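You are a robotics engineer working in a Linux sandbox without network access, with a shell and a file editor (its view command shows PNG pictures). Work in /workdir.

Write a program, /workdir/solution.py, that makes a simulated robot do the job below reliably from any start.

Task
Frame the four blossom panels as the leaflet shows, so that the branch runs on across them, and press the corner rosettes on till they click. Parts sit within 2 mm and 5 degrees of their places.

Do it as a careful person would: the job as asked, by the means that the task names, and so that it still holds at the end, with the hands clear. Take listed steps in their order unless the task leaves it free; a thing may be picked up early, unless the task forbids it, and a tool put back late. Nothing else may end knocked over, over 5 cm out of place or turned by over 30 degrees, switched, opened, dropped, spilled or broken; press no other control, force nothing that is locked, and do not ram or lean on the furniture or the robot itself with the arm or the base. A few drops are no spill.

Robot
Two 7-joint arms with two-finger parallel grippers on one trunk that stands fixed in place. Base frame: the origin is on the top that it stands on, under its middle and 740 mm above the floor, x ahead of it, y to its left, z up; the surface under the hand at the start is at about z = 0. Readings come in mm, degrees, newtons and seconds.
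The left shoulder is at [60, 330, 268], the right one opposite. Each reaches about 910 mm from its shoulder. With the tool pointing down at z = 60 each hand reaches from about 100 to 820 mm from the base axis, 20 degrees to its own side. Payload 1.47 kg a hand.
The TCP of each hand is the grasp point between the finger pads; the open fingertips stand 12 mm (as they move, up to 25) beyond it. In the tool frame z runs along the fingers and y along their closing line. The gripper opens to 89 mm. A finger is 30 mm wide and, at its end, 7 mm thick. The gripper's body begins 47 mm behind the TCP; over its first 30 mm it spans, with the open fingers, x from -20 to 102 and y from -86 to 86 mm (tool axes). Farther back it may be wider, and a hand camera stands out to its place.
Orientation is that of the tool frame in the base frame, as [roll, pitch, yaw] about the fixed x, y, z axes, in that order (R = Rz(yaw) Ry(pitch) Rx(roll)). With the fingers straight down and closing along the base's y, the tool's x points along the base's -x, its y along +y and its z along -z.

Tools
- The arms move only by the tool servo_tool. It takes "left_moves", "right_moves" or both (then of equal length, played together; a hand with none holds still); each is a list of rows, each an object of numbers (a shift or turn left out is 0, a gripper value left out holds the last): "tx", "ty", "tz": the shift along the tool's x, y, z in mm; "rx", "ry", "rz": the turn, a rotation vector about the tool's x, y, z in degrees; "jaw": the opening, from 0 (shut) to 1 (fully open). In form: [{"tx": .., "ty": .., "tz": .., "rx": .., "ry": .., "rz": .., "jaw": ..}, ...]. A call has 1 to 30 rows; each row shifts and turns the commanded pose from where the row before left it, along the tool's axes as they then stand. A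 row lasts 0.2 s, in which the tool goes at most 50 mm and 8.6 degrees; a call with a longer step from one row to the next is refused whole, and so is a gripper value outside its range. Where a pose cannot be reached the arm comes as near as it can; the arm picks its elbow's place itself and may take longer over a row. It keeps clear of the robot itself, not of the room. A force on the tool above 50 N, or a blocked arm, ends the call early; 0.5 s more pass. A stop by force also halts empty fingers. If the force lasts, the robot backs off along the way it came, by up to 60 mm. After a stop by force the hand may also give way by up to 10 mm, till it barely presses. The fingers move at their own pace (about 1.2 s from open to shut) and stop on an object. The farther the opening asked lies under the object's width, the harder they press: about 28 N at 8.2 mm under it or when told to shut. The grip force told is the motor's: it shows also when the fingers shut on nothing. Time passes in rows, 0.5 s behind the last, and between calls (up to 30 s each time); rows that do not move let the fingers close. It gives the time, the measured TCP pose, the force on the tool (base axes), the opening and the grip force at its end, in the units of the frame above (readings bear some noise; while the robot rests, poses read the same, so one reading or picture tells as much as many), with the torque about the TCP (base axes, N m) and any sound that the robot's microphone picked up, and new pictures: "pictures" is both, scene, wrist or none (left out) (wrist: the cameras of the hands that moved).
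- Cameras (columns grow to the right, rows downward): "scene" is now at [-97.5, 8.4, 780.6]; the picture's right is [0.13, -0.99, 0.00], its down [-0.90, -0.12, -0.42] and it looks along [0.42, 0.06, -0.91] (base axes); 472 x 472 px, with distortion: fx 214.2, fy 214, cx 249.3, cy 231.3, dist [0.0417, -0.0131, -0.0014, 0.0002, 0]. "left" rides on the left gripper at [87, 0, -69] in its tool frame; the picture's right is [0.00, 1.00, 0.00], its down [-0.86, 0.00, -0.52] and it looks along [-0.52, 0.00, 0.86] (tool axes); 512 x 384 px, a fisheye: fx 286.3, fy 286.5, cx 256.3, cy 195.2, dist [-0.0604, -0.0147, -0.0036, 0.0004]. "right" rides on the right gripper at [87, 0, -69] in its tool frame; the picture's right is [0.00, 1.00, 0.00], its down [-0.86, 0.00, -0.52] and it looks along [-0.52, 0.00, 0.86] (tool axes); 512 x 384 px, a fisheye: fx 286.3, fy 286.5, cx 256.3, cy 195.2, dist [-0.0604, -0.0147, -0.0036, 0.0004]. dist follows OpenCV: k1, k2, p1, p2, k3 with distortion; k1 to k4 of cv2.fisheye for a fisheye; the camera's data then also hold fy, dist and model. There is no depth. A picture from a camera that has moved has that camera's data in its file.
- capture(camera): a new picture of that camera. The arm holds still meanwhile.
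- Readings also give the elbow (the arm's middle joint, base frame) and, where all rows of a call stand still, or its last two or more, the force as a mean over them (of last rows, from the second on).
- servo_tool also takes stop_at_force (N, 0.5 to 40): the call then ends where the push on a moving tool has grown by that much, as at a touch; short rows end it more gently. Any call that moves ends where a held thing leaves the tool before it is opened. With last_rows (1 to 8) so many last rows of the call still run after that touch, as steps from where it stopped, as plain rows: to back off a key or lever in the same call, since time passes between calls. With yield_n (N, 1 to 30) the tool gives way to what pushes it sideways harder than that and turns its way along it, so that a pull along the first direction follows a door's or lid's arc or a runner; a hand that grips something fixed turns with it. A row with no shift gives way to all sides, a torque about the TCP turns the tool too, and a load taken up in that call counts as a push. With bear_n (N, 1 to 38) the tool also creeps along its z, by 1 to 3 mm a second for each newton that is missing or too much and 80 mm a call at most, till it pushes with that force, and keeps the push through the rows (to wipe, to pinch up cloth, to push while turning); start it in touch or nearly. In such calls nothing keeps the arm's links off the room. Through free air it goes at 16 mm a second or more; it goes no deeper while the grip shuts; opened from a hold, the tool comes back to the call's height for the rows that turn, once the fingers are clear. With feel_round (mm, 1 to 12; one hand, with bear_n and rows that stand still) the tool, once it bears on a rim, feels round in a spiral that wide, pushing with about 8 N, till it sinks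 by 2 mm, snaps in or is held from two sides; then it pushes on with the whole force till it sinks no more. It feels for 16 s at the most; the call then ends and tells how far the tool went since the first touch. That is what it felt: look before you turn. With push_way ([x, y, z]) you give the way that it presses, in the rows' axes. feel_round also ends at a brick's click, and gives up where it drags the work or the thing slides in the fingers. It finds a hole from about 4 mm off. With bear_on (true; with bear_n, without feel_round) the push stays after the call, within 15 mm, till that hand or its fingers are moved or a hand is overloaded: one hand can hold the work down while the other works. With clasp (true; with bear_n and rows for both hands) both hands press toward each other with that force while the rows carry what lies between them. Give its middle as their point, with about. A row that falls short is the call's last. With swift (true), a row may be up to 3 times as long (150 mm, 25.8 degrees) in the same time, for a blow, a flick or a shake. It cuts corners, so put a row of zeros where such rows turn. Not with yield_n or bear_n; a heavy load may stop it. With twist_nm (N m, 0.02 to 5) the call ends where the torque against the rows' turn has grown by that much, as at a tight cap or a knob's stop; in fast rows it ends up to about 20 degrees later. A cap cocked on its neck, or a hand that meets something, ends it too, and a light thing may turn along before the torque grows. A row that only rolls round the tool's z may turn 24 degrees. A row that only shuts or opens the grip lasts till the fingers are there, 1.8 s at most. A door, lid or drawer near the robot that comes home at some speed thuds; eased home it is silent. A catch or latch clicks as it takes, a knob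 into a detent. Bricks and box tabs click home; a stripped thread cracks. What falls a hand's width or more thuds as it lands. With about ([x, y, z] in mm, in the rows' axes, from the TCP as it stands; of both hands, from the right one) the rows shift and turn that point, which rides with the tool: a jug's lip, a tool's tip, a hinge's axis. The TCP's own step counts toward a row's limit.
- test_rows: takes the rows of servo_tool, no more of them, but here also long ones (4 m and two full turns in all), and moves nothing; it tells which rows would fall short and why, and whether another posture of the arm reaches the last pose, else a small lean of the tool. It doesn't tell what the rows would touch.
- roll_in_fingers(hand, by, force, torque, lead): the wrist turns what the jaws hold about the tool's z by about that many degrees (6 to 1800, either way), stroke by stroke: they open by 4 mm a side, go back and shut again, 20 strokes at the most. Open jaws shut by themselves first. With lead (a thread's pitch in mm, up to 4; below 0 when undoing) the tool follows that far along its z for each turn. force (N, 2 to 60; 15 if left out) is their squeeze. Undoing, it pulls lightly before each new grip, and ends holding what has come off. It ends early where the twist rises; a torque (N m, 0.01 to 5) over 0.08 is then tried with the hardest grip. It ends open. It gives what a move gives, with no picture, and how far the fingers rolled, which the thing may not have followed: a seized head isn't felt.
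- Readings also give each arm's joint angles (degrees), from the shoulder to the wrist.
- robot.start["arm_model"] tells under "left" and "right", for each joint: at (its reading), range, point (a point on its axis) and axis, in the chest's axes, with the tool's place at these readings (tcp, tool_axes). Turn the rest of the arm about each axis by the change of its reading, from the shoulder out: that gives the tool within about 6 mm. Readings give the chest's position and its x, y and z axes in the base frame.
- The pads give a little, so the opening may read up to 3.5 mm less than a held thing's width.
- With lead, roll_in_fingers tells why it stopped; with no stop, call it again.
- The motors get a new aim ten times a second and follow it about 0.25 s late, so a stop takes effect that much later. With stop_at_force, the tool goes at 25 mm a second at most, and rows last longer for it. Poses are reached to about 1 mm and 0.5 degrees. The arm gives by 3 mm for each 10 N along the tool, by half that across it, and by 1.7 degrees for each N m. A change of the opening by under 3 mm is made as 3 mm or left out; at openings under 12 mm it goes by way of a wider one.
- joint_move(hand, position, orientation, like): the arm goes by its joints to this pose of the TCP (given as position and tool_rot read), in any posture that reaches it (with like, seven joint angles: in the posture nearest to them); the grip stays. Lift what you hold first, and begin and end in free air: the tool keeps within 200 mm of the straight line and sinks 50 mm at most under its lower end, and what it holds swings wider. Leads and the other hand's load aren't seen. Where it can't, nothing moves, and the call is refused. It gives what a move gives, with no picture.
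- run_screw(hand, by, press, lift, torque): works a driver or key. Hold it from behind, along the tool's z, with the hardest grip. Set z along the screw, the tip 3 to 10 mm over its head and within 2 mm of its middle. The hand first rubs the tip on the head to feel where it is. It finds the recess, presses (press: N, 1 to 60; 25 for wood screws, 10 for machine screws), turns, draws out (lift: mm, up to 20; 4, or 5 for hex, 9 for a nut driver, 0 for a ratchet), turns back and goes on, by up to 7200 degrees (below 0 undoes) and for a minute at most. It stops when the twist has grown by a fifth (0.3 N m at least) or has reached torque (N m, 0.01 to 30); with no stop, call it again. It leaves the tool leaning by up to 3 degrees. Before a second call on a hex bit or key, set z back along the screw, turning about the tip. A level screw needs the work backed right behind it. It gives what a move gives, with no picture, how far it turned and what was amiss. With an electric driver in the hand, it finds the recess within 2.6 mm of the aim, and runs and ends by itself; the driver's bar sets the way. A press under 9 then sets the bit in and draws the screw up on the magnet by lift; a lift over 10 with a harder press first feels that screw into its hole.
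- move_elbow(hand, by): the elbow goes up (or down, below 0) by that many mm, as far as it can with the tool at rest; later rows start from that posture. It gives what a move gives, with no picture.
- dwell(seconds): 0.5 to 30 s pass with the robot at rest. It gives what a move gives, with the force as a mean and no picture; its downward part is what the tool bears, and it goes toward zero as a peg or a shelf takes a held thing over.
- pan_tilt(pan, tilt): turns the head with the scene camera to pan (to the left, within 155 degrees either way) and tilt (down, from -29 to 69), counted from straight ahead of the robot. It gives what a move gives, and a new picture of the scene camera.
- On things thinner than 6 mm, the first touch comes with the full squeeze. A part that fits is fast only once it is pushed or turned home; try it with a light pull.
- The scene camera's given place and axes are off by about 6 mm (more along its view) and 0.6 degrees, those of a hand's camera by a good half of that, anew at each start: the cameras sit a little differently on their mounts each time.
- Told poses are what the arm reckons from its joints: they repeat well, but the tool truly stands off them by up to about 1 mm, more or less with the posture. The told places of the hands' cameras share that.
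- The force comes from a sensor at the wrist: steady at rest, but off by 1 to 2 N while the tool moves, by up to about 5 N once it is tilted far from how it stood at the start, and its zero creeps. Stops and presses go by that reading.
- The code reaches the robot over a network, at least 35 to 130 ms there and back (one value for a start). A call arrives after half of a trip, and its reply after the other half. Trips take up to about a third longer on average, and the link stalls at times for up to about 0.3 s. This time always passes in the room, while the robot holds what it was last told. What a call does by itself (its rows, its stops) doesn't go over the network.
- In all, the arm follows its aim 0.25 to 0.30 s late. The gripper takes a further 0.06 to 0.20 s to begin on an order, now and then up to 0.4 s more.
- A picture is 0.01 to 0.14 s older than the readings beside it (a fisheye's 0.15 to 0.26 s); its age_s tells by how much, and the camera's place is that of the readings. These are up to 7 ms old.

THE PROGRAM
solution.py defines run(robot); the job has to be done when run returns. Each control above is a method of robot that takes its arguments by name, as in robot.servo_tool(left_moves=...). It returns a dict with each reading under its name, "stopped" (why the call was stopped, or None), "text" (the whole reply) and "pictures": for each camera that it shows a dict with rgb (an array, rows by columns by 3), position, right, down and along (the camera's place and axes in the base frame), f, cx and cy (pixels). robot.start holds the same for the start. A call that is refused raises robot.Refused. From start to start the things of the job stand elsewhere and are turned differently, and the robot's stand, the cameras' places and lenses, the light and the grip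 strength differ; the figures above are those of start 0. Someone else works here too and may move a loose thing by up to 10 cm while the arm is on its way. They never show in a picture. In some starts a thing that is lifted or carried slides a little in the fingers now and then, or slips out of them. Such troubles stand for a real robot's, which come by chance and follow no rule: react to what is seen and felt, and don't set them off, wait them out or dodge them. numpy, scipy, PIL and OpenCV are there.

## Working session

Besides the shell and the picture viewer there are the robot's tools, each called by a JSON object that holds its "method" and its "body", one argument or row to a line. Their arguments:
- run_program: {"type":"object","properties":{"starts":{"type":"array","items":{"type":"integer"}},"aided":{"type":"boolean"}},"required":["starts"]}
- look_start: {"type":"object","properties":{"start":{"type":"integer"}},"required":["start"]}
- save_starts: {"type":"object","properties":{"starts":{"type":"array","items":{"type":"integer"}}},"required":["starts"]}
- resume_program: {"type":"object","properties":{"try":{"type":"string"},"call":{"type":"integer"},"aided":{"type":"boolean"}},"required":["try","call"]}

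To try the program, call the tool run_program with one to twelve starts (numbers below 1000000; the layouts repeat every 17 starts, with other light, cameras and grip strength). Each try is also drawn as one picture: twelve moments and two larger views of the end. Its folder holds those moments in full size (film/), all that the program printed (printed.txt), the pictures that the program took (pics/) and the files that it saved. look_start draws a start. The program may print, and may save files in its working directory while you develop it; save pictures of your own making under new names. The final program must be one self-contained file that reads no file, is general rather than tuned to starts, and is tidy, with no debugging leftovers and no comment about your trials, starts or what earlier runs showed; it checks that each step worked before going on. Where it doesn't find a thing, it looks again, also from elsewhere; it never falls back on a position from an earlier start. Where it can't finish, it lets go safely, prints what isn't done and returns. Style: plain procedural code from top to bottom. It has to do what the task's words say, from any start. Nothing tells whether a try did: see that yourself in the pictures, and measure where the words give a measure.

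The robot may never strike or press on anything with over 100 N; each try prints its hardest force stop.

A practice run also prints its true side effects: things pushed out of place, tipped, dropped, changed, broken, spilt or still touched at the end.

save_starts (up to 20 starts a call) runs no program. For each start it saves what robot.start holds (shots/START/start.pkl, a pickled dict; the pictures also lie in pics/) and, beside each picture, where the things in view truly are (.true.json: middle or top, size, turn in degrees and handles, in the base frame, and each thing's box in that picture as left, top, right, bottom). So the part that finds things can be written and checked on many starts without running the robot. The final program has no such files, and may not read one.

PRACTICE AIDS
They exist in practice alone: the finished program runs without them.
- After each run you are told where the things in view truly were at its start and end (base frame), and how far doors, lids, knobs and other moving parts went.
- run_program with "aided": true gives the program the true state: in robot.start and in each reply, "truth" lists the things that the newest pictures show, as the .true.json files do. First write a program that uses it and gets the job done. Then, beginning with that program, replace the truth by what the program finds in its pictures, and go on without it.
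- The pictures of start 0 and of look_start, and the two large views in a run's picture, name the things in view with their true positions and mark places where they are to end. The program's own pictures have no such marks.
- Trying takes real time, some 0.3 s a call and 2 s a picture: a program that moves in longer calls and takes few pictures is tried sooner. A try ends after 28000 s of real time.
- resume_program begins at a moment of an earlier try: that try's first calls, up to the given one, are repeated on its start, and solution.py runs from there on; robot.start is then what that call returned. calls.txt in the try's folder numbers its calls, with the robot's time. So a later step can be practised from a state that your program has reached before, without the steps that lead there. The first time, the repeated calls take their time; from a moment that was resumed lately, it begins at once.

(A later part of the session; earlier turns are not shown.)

```bash
cd /workdir && cat src/c_fit.py
```

```text
# ---------------------------------------------------------------- fitting outlines to pictures

# How far a pose may be from the guess: along x, y, z (mm) and about them (degrees).
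ON_TABLE = np.array([10, 10, 0.7, 0.3, 0.2, 5])
GROUND = [(oblong(-3000, 3000, -3000, 3000), -100, -8)]
BOARD_NEARBY = np.array([4, 4, 0.3, 0.1, 0.1, 1.5])


def edges_of(outline, low, high, upright=True):
    """Points on a prism's edges, each with the edge's direction and the normals of its two faces."""
    corners = np.c_[outline, np.zeros(len(outline))]
    sides = np.roll(corners, -1, 0) - corners
    up = np.array([0, 0, 1.0])
    normals = unit(np.cross(sides, up))
    edges = []
    for corner, side, normal, before in zip(corners, sides, normals, np.roll(normals, 1, 0)):
        count = int(np.clip(np.sqrt(norm(side)) * 2, 3, 28))
        for share in np.linspace(0, 1, count + 2)[1:-1]:
            edges += [(corner + share * side + z * up, unit(side), normal, face)
                      for z, face in ((low, -up), (high, up))]
        if upright:
            edges += [(corner + z * up, up, normal, before) for z in np.linspace(low, high, 5)[1:-1]]
    return edges


EDGES = {kind: np.array([edge for shape in shapes for edge in edges_of(*shape)])
         for kind, shapes in PRISMS.items()}
EDGES["rosette"] = np.array(edges_of(*PRISMS["rosette"][0]))
EDGES["board"] = np.array(edges_of(oblong(-146, 146, -100, 100), 0, BOARD_TOP) + [
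    edge for x in POCKET_X for edge in edges_of(
        oblong(x - POCKET[0] / 2, x + POCKET[0] / 2, -POCKET[1] / 2, POCKET[1] / 2)[::-1],
        POCKET_FLOOR, BOARD_TOP, upright=False)])


def thing(kind, frame, name=None):
    return SimpleNamespace(kind=kind, name=name or kind, pose=frame, seat=None)


def put_board(frame):
    """Notes where the board is, and with it what is seated on it."""
    now.board.pose = frame
    for part in now.parts:
        if part.seat is not None:
            part.pose = frame @ part.seat


def finger_solids(view):
    """The fingers and their linkage, as they stand in a picture."""
    inner, shapes = view.gap / 2 - 0.5, []
    for side in (-1, 1):
        shapes += [(oblong(-16, 16, side * inner, side * (inner + 9.5)), 0, finger_length(view.gap) + 1),
                   (oblong(-17, 17, side * inner, side * (inner + 18)), -38, 8),
                   (oblong(-24, 24, side * inner, side * 95), -90, -22)]
    return solids_at(view.tool, shapes + [(oblong(-60, 38, -55, 55), -130, -48)])


def is_sunk(item):
    """A panel in its pocket shows by its bright top face alone; all else by its colour's outline."""
    return item.kind == "panel" and item.seat is not None


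def visible_edges(view, item):
    """Which edge points of a thing lie on its outline in this view, with the table or board behind."""
    eye = camera_of(view)[:3, 3]
    points = carried(item.pose, EDGES[item.kind][:, 0])
    along, one_face, other_face = np.moveaxis(EDGES[item.kind][:, 1:] @ item.pose[:3, :3].T, 1, 0)
    rays = points - eye
    chosen = other_face[:, 2] > 0.9 if is_sunk(item) else (rays * one_face).sum(1) * (rays * other_face).sum(1) < 0
    chosen &= project(view.lens, camera_of(view), points)[1]
    outward = unit(np.cross(along, rays))
    outward *= np.sign((outward * (one_face + other_face * (not is_sunk(item)))).sum(1))[:, None]
    groups = [solids_at(item.pose, PRISMS[item.kind]), solids_at(np.eye(4), GROUND),
              solids_at(now.board.pose, PRISMS["board"]), solids_at(now.board.pose, PEGS), finger_solids(view), now.tall]
    groups += [solids_at(part.pose, PRISMS[part.kind]) for part in now.parts if part is not item]
    owner = np.repeat(np.arange(len(groups)), [len(group) for group in groups])
    inside, outside = (owner[ray_lengths(np.vstack(groups), eye, unit(rays[chosen]) + aside * outward[chosen]).argmin(1)]
                       for aside in (-0.008, 0.012))
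    backdrop = (0, 1) if item.kind == "board" else (0, 2) if is_sunk(item) else (1, 2)
    chosen[chosen] = (inside == 0) & np.isin(outside, backdrop)
    return chosen, points[chosen], along[chosen], outward[chosen]


def edge_marks(view, item, reach):
    """Looks across a thing's outline, `reach` pixels either way, for where its colour ends."""
    chosen, points, along, outward = visible_edges(view, item)
    pixels, ahead, beside = (project(view.lens, camera_of(view), points + d)[0] for d in (0, along, outward))
    tangent = unit(ahead - pixels)
    normal = tangent[:, ::-1] * [1, -1]
    normal *= np.sign((normal * (beside - pixels)).sum(1))[:, None]
    steps = np.arange(-reach - 3.5, reach + 3.6, 0.25)
    at = pixels[:, None] + steps[:, None] * normal[:, None]
    profile = np.mean([sample(view.lens["rgb"], at + aside * tangent[:, None]) for aside in (-1.2, 0, 1.2)], axis=0)
    if is_sunk(item):
        shade = np.sqrt(profile) @ (0.1, 0.1, 0)
    else:
        shade = np.log(profile + 12) @ ((0.5, -1.5, 0) if item.kind == "board" else (1, 0, -1))
    fall = -4 * gaussian_filter1d(shade, 3, axis=1, order=1, mode="nearest")
    peak = (fall * (1 - 0.4 * (steps / steps[-1]) ** 2))[:, 12:-12].argmax(1) + 12
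    rows = np.arange(len(peak))

    # The edge lies where the colour is half way from that inside to that outside.
    window = profile[rows[:, None], peak[:, None] + np.arange(-12, 13)]
    window -= window[:, -4:].mean(1, keepdims=True)
    contrast = window[:, :4].mean(1, keepdims=True)
    inside = np.clip((window * contrast).sum(2) / ((contrast ** 2).sum(2) + 1e-6), 0, 1)
    shift = steps[peak] + np.clip(4.25 * (inside[:, 4:-4].mean(1) - 0.5), -1.3, 1.3)
    return SimpleNamespace(
        view=view, points=points, pixels=pixels + shift[:, None] * normal, normal=normal,
        found=(fall[rows, peak] > 0.05) & (abs(shift) < reach), shift=shift,
        lengthwise=abs(EDGES[item.kind][chosen, 1, 0]) > 0.7)


def misfit(marks, camera, motion):
    """How many pixels the outline, moved by `motion`, is off the marks."""
    pixels = project(marks.view.lens, camera, carried(motion, marks.points))[0]
    return ((pixels - marks.pixels) * marks.normal).sum(1)[marks.found]


def best_step(residuals, guess, spread, scale):
    """The step with the least residuals, outliers aside, that stays near the guess."""
    step = np.zeros(len(spread))
    errors = residuals(step)
    slopes = np.transpose([(residuals(d) - errors) / 0.01 for d in 0.01 * np.eye(len(spread))])
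    for factor in (4, 3, 2, 1.5, 1, 1, 1):
        weights = 1 / (1 + ((errors + slopes @ step) / (factor * scale)) ** 2)
        normal = slopes.T * weights @ slopes + np.diag(spread ** -2.0)
        step = np.linalg.solve(normal, guess * spread ** -2.0 - slopes.T * weights @ errors)
    return step


def fit(item, views, spread, reach=8, axes=None):
    """Moves a thing, and what is seated on it, till its outline lies on the pictures' edges.

    The spread holds in the thing's own frame, or in `axes` if that is given. Returns the share of
    the outline that then lies on an edge, along the thing or across it, whichever is less."""
    members = [item] + [part for part in now.parts if item is now.board and part.seat is not None]
    guess = item.pose if axes is None else axes
    pivot = inv(item.pose) @ guess
    for search in [reach] * 2 + [r for r in (8, 4) if r < reach] + [3, 2]:
        marks = [edge_marks(view, member, search) for view in views for member in members]
        frame = item.pose @ pivot

        def residuals(step):
            motion = frame @ from_step(step) @ inv(frame)
            return np.concatenate([misfit(m, camera_of(m.view), motion) for m in marks])

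        step = best_step(residuals, step_between(frame, guess), spread, 0.2 + search / 8)
        item.pose = frame @ from_step(step) @ inv(pivot)
        if item is now.board:
            put_board(item.pose)
    marks = [edge_marks(view, member, 3) for view in views for member in members]
    good = np.concatenate([m.found & (abs(m.shift) < 2) for m in marks])
    lengthwise = np.concatenate([m.lengthwise for m in marks])
    return min(good[group].sum() / max(group.sum(), 4) for group in (lengthwise, ~lengthwise))


def calibrate(views):
    """Finds how the cameras truly sit on the hands, from views of the board as it lies still."""
    spread = np.r_[ON_TABLE * [1, 1, 0.3, 0.1, 0.1, 1], np.tile([1.5, 1.5, 1.5, 0.3, 0.3, 0.3], 2)]
    level = pose(*now.board.pose[:2, 3], yaw=yaw_of(now.board.pose))
    for search in (8, 8, 4, 2, 2):
        marks = [edge_marks(view, now.board, search) for view in views]
        frames = [now.board.pose] + [now.arms[hand].mount for hand in HANDS]

        def stepped(step):
            return [frame @ from_step(part) for frame, part in zip(frames, step.reshape(3, 6))]

        def residuals(step):
            board, *mounts = stepped(step)
            return np.concatenate([misfit(m, m.view.tool @ mounts[HANDS.index(m.view.hand)], board @ inv(frames[0]))
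                                   for m in marks])

        guess = np.concatenate([step_between(*pair) for pair in zip(frames, (level, CAMERA_MOUNT, CAMERA_MOUNT))])
        now.board.pose, now.arms["left"].mount, now.arms["right"].mount = stepped(
            best_step(residuals, guess, spread, 0.4 + search / 8))


# ---------------------------------------------------------------- finding things on the table

CELL = 2.5


def table_maps(views):
    """The table from straight above: the cells' places and how gold and how green each one is."""
    x, y = np.meshgrid(*(np.arange(-size / 2 - 20, size / 2 + 20, CELL) for size in now.table_size))
    cells = carried(now.table, np.dstack([x, y, 0 * x + 10]))
    gold_sum, green_sum, total = 0, 0, 1e-6
    for view in views:
        eye = camera_of(view)[:3, 3]
        pixels, seen = project(view.lens, camera_of(view), cells)
        if now.leaflet is not None:
            seen[seen] = ray_lengths(now.leaflet, eye, cells[seen] - eye)[:, 0] > 1
        tint = cv2.remap(view.tint, pixels.astype(np.float32), None, cv2.INTER_LINEAR)
        gold, green = colours(tint, now.arms[view.hand].table_tint)
        weight = seen * unit(eye - cells)[..., 2] ** 6
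        gold_sum, green_sum = gold_sum + weight * gold, green_sum + weight * green
        total = total + weight * np.where(gold | green, 1, 0.1)
    on_top = (abs(x) < now.table_size[0] / 2) & (abs(y) < now.table_size[1] / 2)
    return cells, np.float32(on_top * gold_sum / total), np.float32(green_sum / total)


def oblong_scores(image, kind, angles):
    """For each cell, how well a lone oblong of this kind matches the map there, and at which angle."""
    length, width = SIZE[kind]
    span = np.arange(-np.ceil((np.hypot(length, width) / 2 + 20) / CELL), 0)
    span = np.r_[span, 0, -span[::-1]] * CELL
    x, y = np.meshgrid(span, span)
    best, best_angle = np.full(image.shape, -9.0), np.zeros(image.shape)
    for angle in angles:
        cos, sin = np.cos(np.radians(angle)), np.sin(np.radians(angle))
        past_end, past_side = abs(x * cos + y * sin) - length / 2, abs(y * cos - x * sin) - width / 2
        inside = (past_end < 0) & (past_side < 0)
        rim = inside & (np.maximum(past_end, past_side) > -12)
        ends = (past_side < 0) & (abs(past_end - 7) < 5)
        sides = (past_end < 0) & (abs(past_side - 7) < 5)
        kernel = sum(weight * zone / zone.sum() for weight, zone in zip((0.5, 0.5, -0.5, -0.5), (inside, rim, ends, sides)))
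        score = cv2.filter2D(image, -1, np.float32(kernel), borderType=cv2.BORDER_REPLICATE)
        best_angle[score > best] = angle
        best = np.maximum(best, score)
    return best, best_angle


def covered(cells, item, margin):
    """Which cells lie under a thing or within a margin of it."""
    local = carried(inv(item.pose), cells)[..., :2]
    return (abs(local) < np.array(SIZE[item.kind]) / 2 + margin).all(-1)


def find_oblongs(cells, image, kind, angles, count, least):
    """The best matches for a kind of thing in a map, best first."""
    score, angle = oblong_scores(image, kind, angles)
    found = []
    while len(found) < count and score.max() > least:
        at = np.unravel_index(score.argmax(), score.shape)
        found.append(thing(kind, pose(*cells[at][:2], yaw=yaw_of(now.table) + angle[at])))
        score[covered(cells, found[-1], SIZE[kind][1] / 2 - 2)] = -9
    return found


def blossom_matches(panel, views):
    """How like each of the leaflet's panels this one looks: {(name, turn): correlation}."""
    spots = np.array([(x, y, 17) for x in range(-68, 69, 2) for y in range(-20, 21, 2)], float)
    points, matches = carried(panel.pose, spots), dict.fromkeys(product(BLOSSOMS, (0, 180)), 0.0)
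    for view in views:
        eye = camera_of(view)[:3, 3]
        pixels, seen = project(view.lens, camera_of(view), points)
        seen &= ray_lengths(np.vstack([finger_solids(view), now.tall]), eye, points - eye).min(1) > 1
        if seen.mean() < 0.3:
            continue
        blueness = sample(view.tint, pixels[seen])[:, 1]
        for name, turn in matches:
            middles = np.cos(np.radians(turn)) * np.array(BLOSSOMS[name])
            petals = norm(spots[seen, None, :2] - middles, axis=2).min(1) < 10
            matches[name, turn] += unit(petals - petals.mean()) @ unit(blueness - blueness.mean()) / len(views)
    return matches


def name_panel(panel, views):
    """Names a panel by its blossoms and turns its frame the way the leaflet has it."""
    matches = blossom_matches(panel, views)
    panel.name, turn = max(matches, key=matches.get)
    panel.pose = panel.pose @ pose(yaw=turn)
    return matches[panel.name, turn]


def views_of(item, views, count):
    """The views that show a thing best."""
    middle = item.pose[:3, 3]

    def merit(view):
        return visible_edges(view, item)[0].sum() / norm(camera_of(view)[:3, 3] - middle) ** 2

    near = [view for view in views if project(view.lens, camera_of(view), middle)[1]]
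    return sorted(near, key=merit, reverse=True)[:count]


def fit_loose(part, views, reach):
    """Fits a part that lies on the table; for a rosette it tries several turns of its corners."""
    if part.kind != "rosette":
        return fit(part, views, ON_TABLE, reach)
    results, guess = [], part.pose
    for turn in (0, 15, -15):
        part.pose = guess @ pose(yaw=turn)
        quality = fit(part, views, ON_TABLE * [1, 1, 1, 1, 1, 10], reach)
        shifts = np.concatenate([edge_marks(view, part, 2).shift for view in views])
        results.append((np.sum(np.exp(-(shifts / 0.7) ** 2)) / max(len(shifts), 8), quality, part.pose))
    _, quality, found = max(results, key=lambda result: result[0])
    part.pose = found @ pose(yaw=45 * round(wrapped(yaw_of(guess) - yaw_of(found)) / 45))
    return quality


def find_board(views):
    """Finds the board and the leaflet."""
    cells, _, green = table_maps(views)
    boards = find_oblongs(cells, 1 - green, "board", range(0, 180, 2), 1, 0.6)
    if not boards:
        raise Trouble("the board is not to be seen")
    if now.leaflet is None:
        green[covered(cells, boards[0], 8)] = 1
        leaflets = find_oblongs(cells, 1 - green, "leaflet", range(-30, 31), 1, 0.35)
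        if not leaflets:
            raise Trouble("the leaflet is not to be seen")
        now.leaflet = leaflet_solid(leaflets[0].pose)
        now.tall = np.vstack([now.tall, now.leaflet])
    upward = now.table[:3, 1] if now.board is None else now.board.pose[:3, 1]
    now.board = boards[0]
    now.parts = [part for part in now.parts if part.seat is not None]
    put_board(now.board.pose @ pose(yaw=180 * (now.board.pose[:3, 1] @ upward < 0)))
    fit(now.board, views_of(now.board, views, 3), ON_TABLE)


def find_parts(views):
    """Lists the parts that lie loose."""
    cells, gold, _ = table_maps(views)
    now.parts = [part for part in now.parts if part.seat is not None]
    for kind in ("long", "panel", "short", "rosette"):
        for part in now.parts:
            gold[covered(cells, part, 4)] = 0
        missing = COUNT[kind] - len(seated(kind))
        if missing:
            now.parts += find_oblongs(cells, gold, kind, [0] if kind == "rosette" else range(0, 180, 2), missing, 0.45)
    for part in now.parts:
        best = views_of(part, views, 3)
        if part.seat is None and best:
            fit_loose(part, best[:2], 6)
            if part.kind == "panel":
                name_panel(part, best)


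def seated(kind):
    return [part for part in now.parts if part.kind == kind and part.seat is not None]
```

```bash
cd /workdir && cat src/d_arm.py
```

```text
# ---------------------------------------------------------------- the arms and the room round them

FINGERS_DOWN = pose(roll=180)
SURVEY_HEIGHT = 330
POST = [(octagon(46), 0, 55), (oblong(-30, 70, -29, 29), 55, 108)]


def finger_length(gap):
    """How far the fingertips stand beyond the TCP at this opening."""
    return np.interp(gap, [0, 24, 36, 46.5, 67, 89], [24.4, 25.2, 24.6, 23.3, 19.5, 12.3])


def hand_balls(gap):
    """Balls (x, y, z, radius) in the tool frame that fill out the hand."""
    balls = [(0, 0, -125, 56), (0, 0, -180, 48), (0, 0, -235, 50), (90, 0, -72, 27), (58, 0, -98, 28)]
    for side in (-1, 1):
        balls += [(x, side * (gap / 2 + 4), finger_length(gap) - 7, 7) for x in (-9, 9)]
        balls += [(0, side * (gap / 2 + 6), -15, 17), (0, side * (35 + 0.35 * gap), -60, 20),
                  (0, side * 16, -85, 40)]
    return np.array(balls, float)


def load_balls(kind, grip):
    """Balls in the tool frame that fill out a part held with this grip."""
    length, width = SIZE[kind]
    along = np.linspace(10 - length / 2, length / 2 - 10, length // 20 + 1)
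    centres = carried(grip, [(x, y, 10) for x in along for y in {12 - width / 2, width / 2 - 12}])
    return np.c_[centres, np.full(len(centres), 15)]


def set_up_arm(hand):
    model = now.robot.start["arm_model"][hand]
    chest = np.array(now.read["chest position"], float)
    points, axes = np.array(model["point"]) + chest, unit(np.array(model["axis"], float))
    twists = np.zeros((7, 4, 4))
    twists[:, :3, :3] = np.cross(np.eye(3), axes[:, None])
    twists[:, :3, 3] = np.cross(points, axes)
    home = np.eye(4)
    home[:3, :3] = Rotation.from_matrix(np.array(model["tool_axes"]).T).as_matrix()
    home[:3, 3] = model["tcp"] + chest
    return SimpleNamespace(
        points=points, axes=axes, twists=twists, home=home, zero=np.array(model["at"]),
        limits=np.array(model["range"]), foot=points[0, :2], aim=tool_pose(hand),
        mount=CAMERA_MOUNT, table_tint=None, parked=False, load=None, grip=None, tried=[])


def arm_at(hand, joints):
    """The tool's pose and the joints' points and axes at these joint angles."""
    arm = now.arms[hand]
    turn = np.radians(joints - arm.zero)[:, None, None]
    frames = np.eye(4) + np.sin(turn) * arm.twists + (1 - np.cos(turn)) * (arm.twists @ arm.twists)
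    for i in range(1, 7):
        frames[i] = frames[i - 1] @ frames[i]
    points = np.einsum("nij,nj->ni", frames[:, :3, :3], arm.points) + frames[:, :3, 3]
    return frames[6] @ arm.home, points, np.einsum("nij,nj->ni", frames[:, :3, :3], arm.axes)


def joints_along(hand, joints, path, free=np.ones(7)):
    """The angles with which the free joints would follow a path, or None where they could not."""
    limits, track = now.arms[hand].limits, []
    for goal in path:
        for _ in range(8):
            tool, points, axes = arm_at(hand, joints)
            turn = cv2.Rodrigues(goal[:3, :3] @ tool[:3, :3].T)[0].ravel()
            error = np.r_[(goal[:3, 3] - tool[:3, 3]) / 300, turn]
            if norm(error) < 0.004:
                break
            rates = np.c_[np.cross(axes, tool[:3, 3] - points) / 300, axes] * free[:, None]
            joints = joints + np.degrees(rates @ np.linalg.solve(rates.T @ rates + 1e-3 * np.eye(6), error))
        else:
            return None
        stretched = joints[3] < 25
        if stretched or (joints < limits[:, 0] + 4).any() or (joints > limits[:, 1] - 4).any():
            return None
        track.append(joints)
    return track


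def link_balls(hand, joints):
    """Balls in the base frame that fill out the arm from above the shoulder to the wrist."""
    shoulder, elbow, wrist, flange = arm_at(hand, joints)[1][[1, 3, 5, 6]]
    centres = [shoulder + (elbow - shoulder) * s for s in (0.7, 1)]
    centres += [elbow + (wrist - elbow) * s for s in (0.2, 0.4, 0.6, 0.8, 1)] + [flange]
    return np.c_[centres, [60, 80, 80, 70, 60, 60, 60, 50]]


def balls_at(frame, balls):
    return np.c_[carried(frame, balls[:, :3]), balls[:, 3]]


def room_solids():
    """The walls round the table and the robot's own stand."""
    x, y = np.array(now.table_size) / 2
    walls = [oblong(-3000, 3000, y, 3000)] + [oblong(s * (x + 250), s * 3000, -3000, 3000) for s in (-1, 1)]
    solids = [solids_at(now.table, [(wall, -1000, 2000) for wall in walls]), solids_at(np.eye(4), POST),
              solids_at(pose(4, pitch=-7.5), [(octagon(28), 100, 900)])]
    solids += [solids_at(pose(*arm.foot), [(octagon(68), 0, 13), (octagon(51), 0, 320)]) for arm in now.arms.values()]
    return np.vstack(solids)


def leaflet_solid(frame):
    length, depth = SIZE["leaflet"]
    gable = [(-depth / 2, 0), (depth / 2, 0), (4, LEAFLET_HEIGHT), (-4, LEAFLET_HEIGHT)]
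    return solids_at(frame @ pose(yaw=90, roll=90), [(gable, -length / 2, length / 2)])


def clearance(hand, path, balls, track=None, other_arm=True):
    """The least gap on a path to the tall things; given the joints' track, also to the other arm."""
    own = np.vstack([balls_at(tool, balls) for tool in path] + [link_balls(hand, joints) for joints in track or []])
    gaps = distance_to(now.tall, own[:, :3])
    if track and other_arm:
        other = OTHER[hand]
        theirs = np.vstack([link_balls(other, joint_angles(other)), balls_at(tool_pose(other), hand_balls(89)),
                            [*now.arms[other].foot, 268, 100]])
        gaps = np.minimum(gaps, (norm(own[:, None, :3] - theirs[:, :3], axis=2) - theirs[:, 3]).min(1))
    return (gaps - own[:, 3]).min()


def to_polar(hand, tool):
    """A tool pose as seen from the arm's foot: radius, bearing, height, wrist turn, pitch, roll."""
    x, y = tool[:2, 3] - now.arms[hand].foot
    bearing = np.degrees(np.arctan2(y, x))
    roll, pitch, yaw = Rotation.from_matrix((tool @ FINGERS_DOWN)[:3, :3]).as_euler("xyz", degrees=True)
    return np.array([np.hypot(x, y), bearing, tool[2, 3], wrapped(yaw - bearing), pitch, roll])


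def from_polar(hand, polar):
    radius, bearing, height, turn, pitch, roll = polar
    x, y = now.arms[hand].foot + radius * np.array([np.cos(np.radians(bearing)), np.sin(np.radians(bearing))])
    return pose(x, y, height, bearing + turn, pitch, roll) @ FINGERS_DOWN


def line(start, end, stride=35):
    """The poses on the straight way to `end`, one for each row."""
    step = step_between(start, end)
    count = int(max(norm(step[:3]) / stride, norm(step[3:]) / 7)) + 1
    return [start @ from_step(step * i / count) for i in range(1, count + 1)]


def arc(hand, start, end):
    """The poses on the way round the arm's foot between two polar poses, one for each row."""
    radius, bearing, height, turn, pitch, roll = end - start
    length = norm([radius, np.radians(bearing) * max(start[0], end[0]), height])
    count = int(max(length / 40, (np.hypot(bearing + turn, pitch) + abs(roll)) / 8)) + 1
    return [from_polar(hand, start + (end - start) * i / count) for i in range(1, count + 1)]


def upright(hand, tool):
    """The joint angles for a tool pose with the elbow straight up; None where there are none."""
    _, bearing, _, turn, _, _ = to_polar(hand, tool)
    joints = np.array([-OUTWARD[hand] * bearing, 0, 0, 130, 0, 50, OUTWARD[hand] * np.clip(turn, -160, 160)])
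    track = joints_along(hand, joints, line(arm_at(hand, joints)[0], tool, 60), np.arange(7) != 2)
    return track and track[-1]


def lifted(polar, height):
    """A polar pose raised toward this height, as far as the arm's length allows."""
    ceiling = np.sqrt(max(675 ** 2 - polar[0] ** 2, 0))
    return np.r_[polar[:2], max(polar[2], min(height, ceiling)), polar[3:]]


def ways(hand, joints, start, end):
    """Ways from one pose to another, the plainest first. Each is a list of legs: up, across, down."""
    first, last = to_polar(hand, start), to_polar(hand, end)
    wrist = OUTWARD[hand] * joints[6]
    first[3] = wrist + wrapped(first[3] - wrist)
    middle = (first[1] + last[1]) / 2
    turning_places = [None] + [(radius, bearing) for radius in (420, 320, 510, 245)
                               for bearing in (middle, first[1], last[1])]
    for place, least in product(turning_places, (0, 200, 380)):
        height = max(first[2], last[2], least)
        up, down = lifted(first, height), lifted(last, height)
        stops = [up, down]
        if place is not None:
            stops[1:1] = [np.r_[place, height, stop[3:]] for stop in (up, down)]
        across = [tool for a, b in zip(stops, stops[1:]) for tool in arc(hand, a, b)]
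        rise = [arc(hand, first, up)] if up[2] > first[2] + 1 else []
        fall = [arc(hand, down, last)] if down[2] > last[2] + 1 else []
        yield rise + [across] + fall


def find_way(hand, joints, start, end, balls):
    """The first way that is free and in reach, with the joint angles at its end; else None."""
    if clearance(hand, [end], balls) < 3:
        return None
    margin = min(20, clearance(hand, [start, end], balls) - 3)
    link_margin = min(5, margin, clearance(hand, [start], balls, [joints]) - 3)
    tries = 0
    for legs in ways(hand, joints, start, end):
        path = sum(legs, [])
        if clearance(hand, path, balls) < margin:
            continue
        track = joints_along(hand, joints, path)
        if track is not None and clearance(hand, path, balls, track) >= link_margin:
            return legs, track[-1]
        tries += 1
        if tries == 9:
            break
    return None


# ---------------------------------------------------------------- moving

def tool_pose(hand):
    roll, pitch, yaw = now.read[hand + "_tool_rot"]
    return pose(*now.read[hand + "_position"], yaw, pitch, roll)


def joint_angles(hand):
    return np.array(now.read[hand + "_joint angles"], float)


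def finger_gap(hand):
    return now.read[hand + "_finger_gap"]


def rows_for(start, path):
    names = ("tx", "ty", "tz", "rx", "ry", "rz")
    return [dict(zip(names, step_between(a, b).tolist())) for a, b in zip([start] + path, path)]


def servo(hand, rows, **options):
    now.read = now.robot.servo_tool(**{hand + "_moves": rows}, **options)


def in_reach(hand, legs):
    """Asks the robot whether it could follow these legs."""
    stride = -(-sum(map(len, legs)) // (30 - len(legs)))
    path = [tool for leg in legs for tool in leg[::-stride][::-1]]
    rows = rows_for(now.arms[hand].aim, path)
    return "fall short" not in now.robot.test_rows(**{hand + "_moves": rows})["text"]


def follow(hand, path):
    """Moves the tool through free air along these poses."""
    arm = now.arms[hand]
    arm.parked = False
    for i in range(0, len(path), 30):
        piece = path[i:i + 30]
        servo(hand, rows_for(arm.aim, piece))
        arm.aim = tool_pose(hand) if now.read["stopped"] else piece[-1]
        if now.read["stopped"]:
            raise Trouble(now.read["stopped"])


def move(hand, goal, stride=35):
    follow(hand, line(now.arms[hand].aim, goal, stride))


def lower(hand, by, force):
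    """Lowers the tool gently till it has gone this far or meets this force. Tells which it was."""
    arm = now.arms[hand]
    start = arm.aim
    servo(hand, rows_for(start, line(start, raised(start, -by), max(1.5, by / 29))), stop_at_force=force)
    stopped = now.read["stopped"]
    arm.aim = raised(start, tool_pose(hand)[2, 3] - start[2, 3] if stopped else -by)
    if stopped and "as was asked" not in stopped:
        raise Trouble(stopped)
    return bool(stopped)


def rise_to(hand, height):
    arm = now.arms[hand]
    if height > arm.aim[2, 3]:
        move(hand, raised(arm.aim, height - arm.aim[2, 3]), 15 if arm.load else 35)


def own_balls(hand):
    arm = now.arms[hand]
    balls = hand_balls(finger_gap(hand))
    return balls if arm.load is None else np.vstack([balls, load_balls(arm.load.kind, arm.grip)])


def travel(hand, goal):
    """Takes the tool to a pose round whatever is in the way. Tells whether it got there."""
    arm = now.arms[hand]
    way = find_way(hand, joint_angles(hand), arm.aim, goal, own_balls(hand))
    if way is None or not in_reach(hand, way[0]):
        return False
    for leg in way[0]:
        follow(hand, leg)
    miss = step_between(arm.aim, tool_pose(hand))
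    arm.aim = arm.aim @ from_step(0.3 * miss)
    return norm(miss[:3]) < 10


def set_gap(hand, gap):
    servo(hand, [{"jaw": float(np.clip(gap / 89, 0, 1))}])


def straighten(hand):
    """Undoes the twist that builds up in the upper arm, so that the elbow is up and no joint runs out."""
    aim, joints = now.arms[hand].aim, joint_angles(hand)
    goal = upright(hand, aim) if abs(joints[2]) > 20 else None
    if goal is None or abs(goal[6] - joints[6]) > 120:
        return
    track = list(np.linspace(joints, goal, 12))
    path = [arm_at(hand, between)[0] for between in track]
    lowest = min(tool[2, 3] for tool in path)
    if clearance(hand, path, own_balls(hand), track) > 8 and lowest > min(aim[2, 3] - 6, 110):
        turn = Rotation.from_matrix(aim[:3, :3]).as_euler("xyz", degrees=True)
        try:
            now.read = now.robot.joint_move(
                hand=hand, position=aim[:3, 3].tolist(), orientation=turn.tolist(), like=goal.tolist())
        except now.robot.Refused:
            pass


def roam(hand, goal):
    """Travels with an empty hand, and untwists the arm at both ends of the way."""
    straighten(hand)
    arrived = travel(hand, goal)
    straighten(hand)
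    return arrived


def park(hand):
    """Folds an arm up on its own side, out of the other's way."""
    if now.arms[hand].parked:
        return
    for bearing, radius in ((70, 270), (40, 260), (15, 260), (0, 260), (-20, 260)):
        if roam(hand, from_polar(hand, [radius, OUTWARD[hand] * bearing, SURVEY_HEIGHT, 0, 0, 0])):
            now.arms[hand].parked = True
            return
```

```bash
cd /workdir && cat src/e_plan.py
```

```text
# ---------------------------------------------------------------- planning a transfer

HOVER = 55
GRIP_HEIGHT = {"panel": 6.5, "long": 11, "short": 11, "rosette": 2}
# Where along a part to grip it so that the camera sees its near end; the best place first.
SIGHTED_SHIFTS = {"panel": (-18, -4, 14, 32), "long": (50, 64, 80), "short": (8, 24, 42, 60), "rosette": (0,)}
BLIND_SHIFTS = {"panel": (50, -34, -50), "long": (20, -20, -60, 100), "short": (-25, -55), "rosette": ()}
PEG_PLAY = 0.6


def free_seats(part):
    """The poses on the board in which this part may still go."""
    if part.kind == "panel":
        seats = [pose(POCKET_X[list(BLOSSOMS).index(part.name)], 0, POCKET_FLOOR, 90)]
    elif part.kind == "long":
        seats = [pose(0, s * (PEG_Y + PEG_PLAY), BOARD_TOP, yaw) for s in (-1, 1) for yaw in (0, 180)]
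    elif part.kind == "short":
        seats = [pose(s * (PEG_X + PEG_PLAY), 0, BOARD_TOP, yaw) for s in (-1, 1) for yaw in (90, 270)]
    else:
        seats = [pose(x, y, FRAME_TOP, yaw) for x, y in CORNERS for yaw in np.arange(22.5, 360, 45)]
    return [seat for seat in seats if all(norm(seat[:2, 3] - done.seat[:2, 3]) > 5 for done in seated(part.kind))]


def grasps(kind, awkward):
    """Tool poses in a part's frame, each with a cost. Awkward ones will do only to move it aside."""
    shifts = SIGHTED_SHIFTS[kind] + (BLIND_SHIFTS[kind] if awkward else ())
    leans = (0, 15, -12, 30) + ((42, 52) if awkward else ())
    for turn, shift, lean in product(range(0, 360, 45 if kind == "rosette" else 180), shifts, leans):
        low_corner = 15 * abs(np.sin(np.radians(lean)))
        ahead = shift + (np.clip(lean / 2.5, -11, 11) if kind == "rosette" else 0)
        tips = pose(yaw=turn) @ pose(ahead, 0, GRIP_HEIGHT[kind] + low_corner, pitch=-lean) @ FINGERS_DOWN
        cost = abs(lean) / (6 if kind == "rosette" else 10) + abs(shift - shifts[0]) / 30
        yield tips @ pose(z=-finger_length(SIZE[kind][1])), cost


def strain(hand, tools):
    """How hard these tool poses are for an arm; infinite where they are plainly out of its reach."""
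    wrist = tools[..., :3, 3] - 247 * tools[..., :3, 2] - [*now.arms[hand].foot, 268]
    radius = norm(wrist[..., :2], axis=-1)
    turn = wrapped(np.degrees(np.arctan2(tools[..., 1, 0], tools[..., 0, 0]) - np.arctan2(wrist[..., 1], wrist[..., 0])))
    possible = (radius > 190) & (norm(wrist, axis=-1) < 740) & (abs(turn) < 168)
    return np.where(possible, ((radius - 450) / 230) ** 4 + (turn / 150) ** 4, np.inf)


def low_things(but):
    """The board and the parts, with room for flutes and blossoms."""
    solids = [solids_at(now.board.pose, PRISMS["board"] + PEGS)]
    solids += [solids_at(part.pose, [(outline, low, high + 2.5) for outline, low, high in PRISMS[part.kind]])
               for part in now.parts if part is not but]
    return np.vstack(solids)


def opening_for(part, tool):
    """How far to open to take a part with the tool at this pose; None where there is no room."""
    things = low_things(part)
    for gap, margin in ((SIZE[part.kind][1] + 15, 3), (SIZE[part.kind][1] + 8, 1)):
        tip = finger_length(gap)
        fingers = [(x, side * (gap / 2 + radius), tip - back, radius) for x in (-11.5, -4, 4, 11.5)
                   for side in (-1, 1) for back, radius in ((3, 3.5), (11, 3.5), (25, 7))]
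        body = balls_at(tool, hand_balls(gap)[hand_balls(gap)[:, 2] < -40])
        balls = np.vstack([balls_at(tool, np.array(fingers)), body])
        if (distance_to(things, balls[:, :3]) - balls[:, 3]).min() > margin and (body[:, 2] - body[:, 3]).min() > 15:
            return gap
    return None


def hover_over(target):
    return pose(z=HOVER + 3 - target[2, 3]) @ target


def rehearse(hand, part, grasp, gap, target):
    """Goes through a transfer in the model and asks the robot. Returns the stage that fails, if any."""
    empty = hand_balls(gap)
    loaded = np.vstack([empty, load_balls(part.kind, inv(grasp))])
    over_part, at_part = raised(part.pose, HOVER) @ grasp, part.pose @ grasp
    over_target, at_target = hover_over(target) @ grasp, target @ grasp
    if clearance(hand, [over_part, at_part], empty) < 4:
        return "take"
    if clearance(hand, [over_target, at_target], loaded) < 4:
        return "put"
    park(OTHER[hand])
    legs, joints, start = [], joint_angles(hand), now.arms[hand].aim
    for stage, over, at, balls in (("take", over_part, at_part, empty), ("put", over_target, at_target, loaded)):
        way = find_way(hand, joints, start, over, balls)
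        dip = line(over, at) + line(at, over)
        track = way and joints_along(hand, way[1], dip)
        if not track or clearance(hand, dip, empty, track) < 0:
            return stage
        legs, joints, start = legs + way[0] + [line(over, at), line(at, over)], track[-1], over
        if not in_reach(hand, legs):
            return stage
    return None


def alike(tools, others):
    """For each pose, how many of the others are much the same."""
    apart = (tools[..., None, :3, :] - np.reshape(others, (-1, 4, 4))[:, :3]) * [60, 60, 60, 1]
    return (norm(apart, axis=(-2, -1)) < 22).sum(-1)


def plan_transfer(part, targets, costs, awkward):
    """The easiest way that works to bring a part to one of these poses; None if there is none.

    What has been tried before, and is needed again because it failed, counts as less easy."""
    takes, table = [], []
    for (grasp, cost), hand in product(list(grasps(part.kind, awkward)), HANDS):
        tried = now.arms[hand].tried
        cost += strain(hand, part.pose @ grasp) + 0.5 * now.arms[hand].parked + alike(part.pose @ grasp, tried)
        gap = opening_for(part, part.pose @ grasp) if np.isfinite(cost) else None
        if gap:
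            takes.append((hand, grasp, gap))
            cost += gap < SIZE[part.kind][1] + 10
            table.append(cost + costs + strain(hand, targets @ grasp) + alike(targets @ grasp, tried))
    table = np.array(table)
    for _ in range(150):
        if not np.isfinite(table).any():
            break
        take, index = np.unravel_index(table.argmin(), table.shape)
        hand, grasp, gap = takes[take]
        failed = rehearse(hand, part, grasp, gap, targets[index])
        if failed is None:
            return SimpleNamespace(hand=hand, grasp=grasp, gap=gap, target=targets[index], seat=None,
                                   cost=table[take, index])
        table[take, index if failed == "put" else slice(None)] = np.inf
        table[take] += 0.1
    return None


def free_spots(part):
    """Level poses on the table at which a part would lie well clear of everything else."""
    length, width = SIZE[part.kind]
    x, y = np.array(now.table_size) / 2 - 60
    places = np.array([now.table @ pose(*at) for at in product(np.arange(-x, x, 35), np.arange(-y, y, 35))])
    spots = (places[:, None] @ [pose(yaw=yaw) for yaw in range(0, 45 if part.kind == "rosette" else 360, 30)]).reshape(-1, 4, 4)
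    things = low_things(part)
    for along in np.linspace(-1, 1, length // 30 + 1) * (length - width) / 2:
        points = (spots @ [along, 0, 8, 1])[:, :3]
        on_top = (abs(carried(inv(now.table), points)[:, :2]) < (x, y)).all(1)
        spots = spots[on_top & (distance_to(things, points * [1, 1, 0] + [0, 0, 11]) > width / 2 + 28)
                      & (distance_to(now.tall, points) > width / 2 + 75)]
    return spots


def can_seat(hand, kind, grasp, seat):
    """Whether a hand could hold a part at its seat with this grasp."""
    target = now.board.pose @ seat
    loaded = np.vstack([hand_balls(SIZE[kind][1] + 8), load_balls(kind, inv(grasp))])
    tools = [hover_over(target) @ grasp, target @ grasp]
    if not np.isfinite(strain(hand, tools[1])) or clearance(hand, tools, loaded) < 4:
        return False
    track = [upright(hand, tool) for tool in tools]
    return all(joints is not None for joints in track) and clearance(hand, tools, loaded, track, other_arm=False) >= 5


def plan_relay(part):
    """A transfer to a free spot from which the part is easy to bring to its seat."""
    spots = free_spots(part)
    onward = np.full(len(spots), np.inf)
    for (grasp, cost), hand in product(list(grasps(part.kind, False)), HANDS):
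        seats = [seat for seat in free_seats(part) if can_seat(hand, part.kind, grasp, seat)]
        if seats:
            cost += strain(hand, now.board.pose @ np.array(seats) @ grasp).min()
            onward = np.minimum(onward, cost + 2 * strain(hand, spots @ grasp))
    onward += norm(spots[:, :2, 3] - part.pose[:2, 3], axis=1) / 400 + 5 * alike(spots, part.pose)
    return plan_transfer(part, spots, onward, True)


def plan_for(part):
    """Straight to the seat, unless it is much easier, or only possible, by way of a spot on the table."""
    plan = plan_transfer(part, now.board.pose @ np.array(free_seats(part)), 0, False)
    if plan:
        plan.seat = inv(now.board.pose) @ plan.target
    if plan is None or plan.cost > 5:
        relay = plan_relay(part)
        if relay and (plan is None or relay.cost + 2 < plan.cost):
            return relay
    return plan
```

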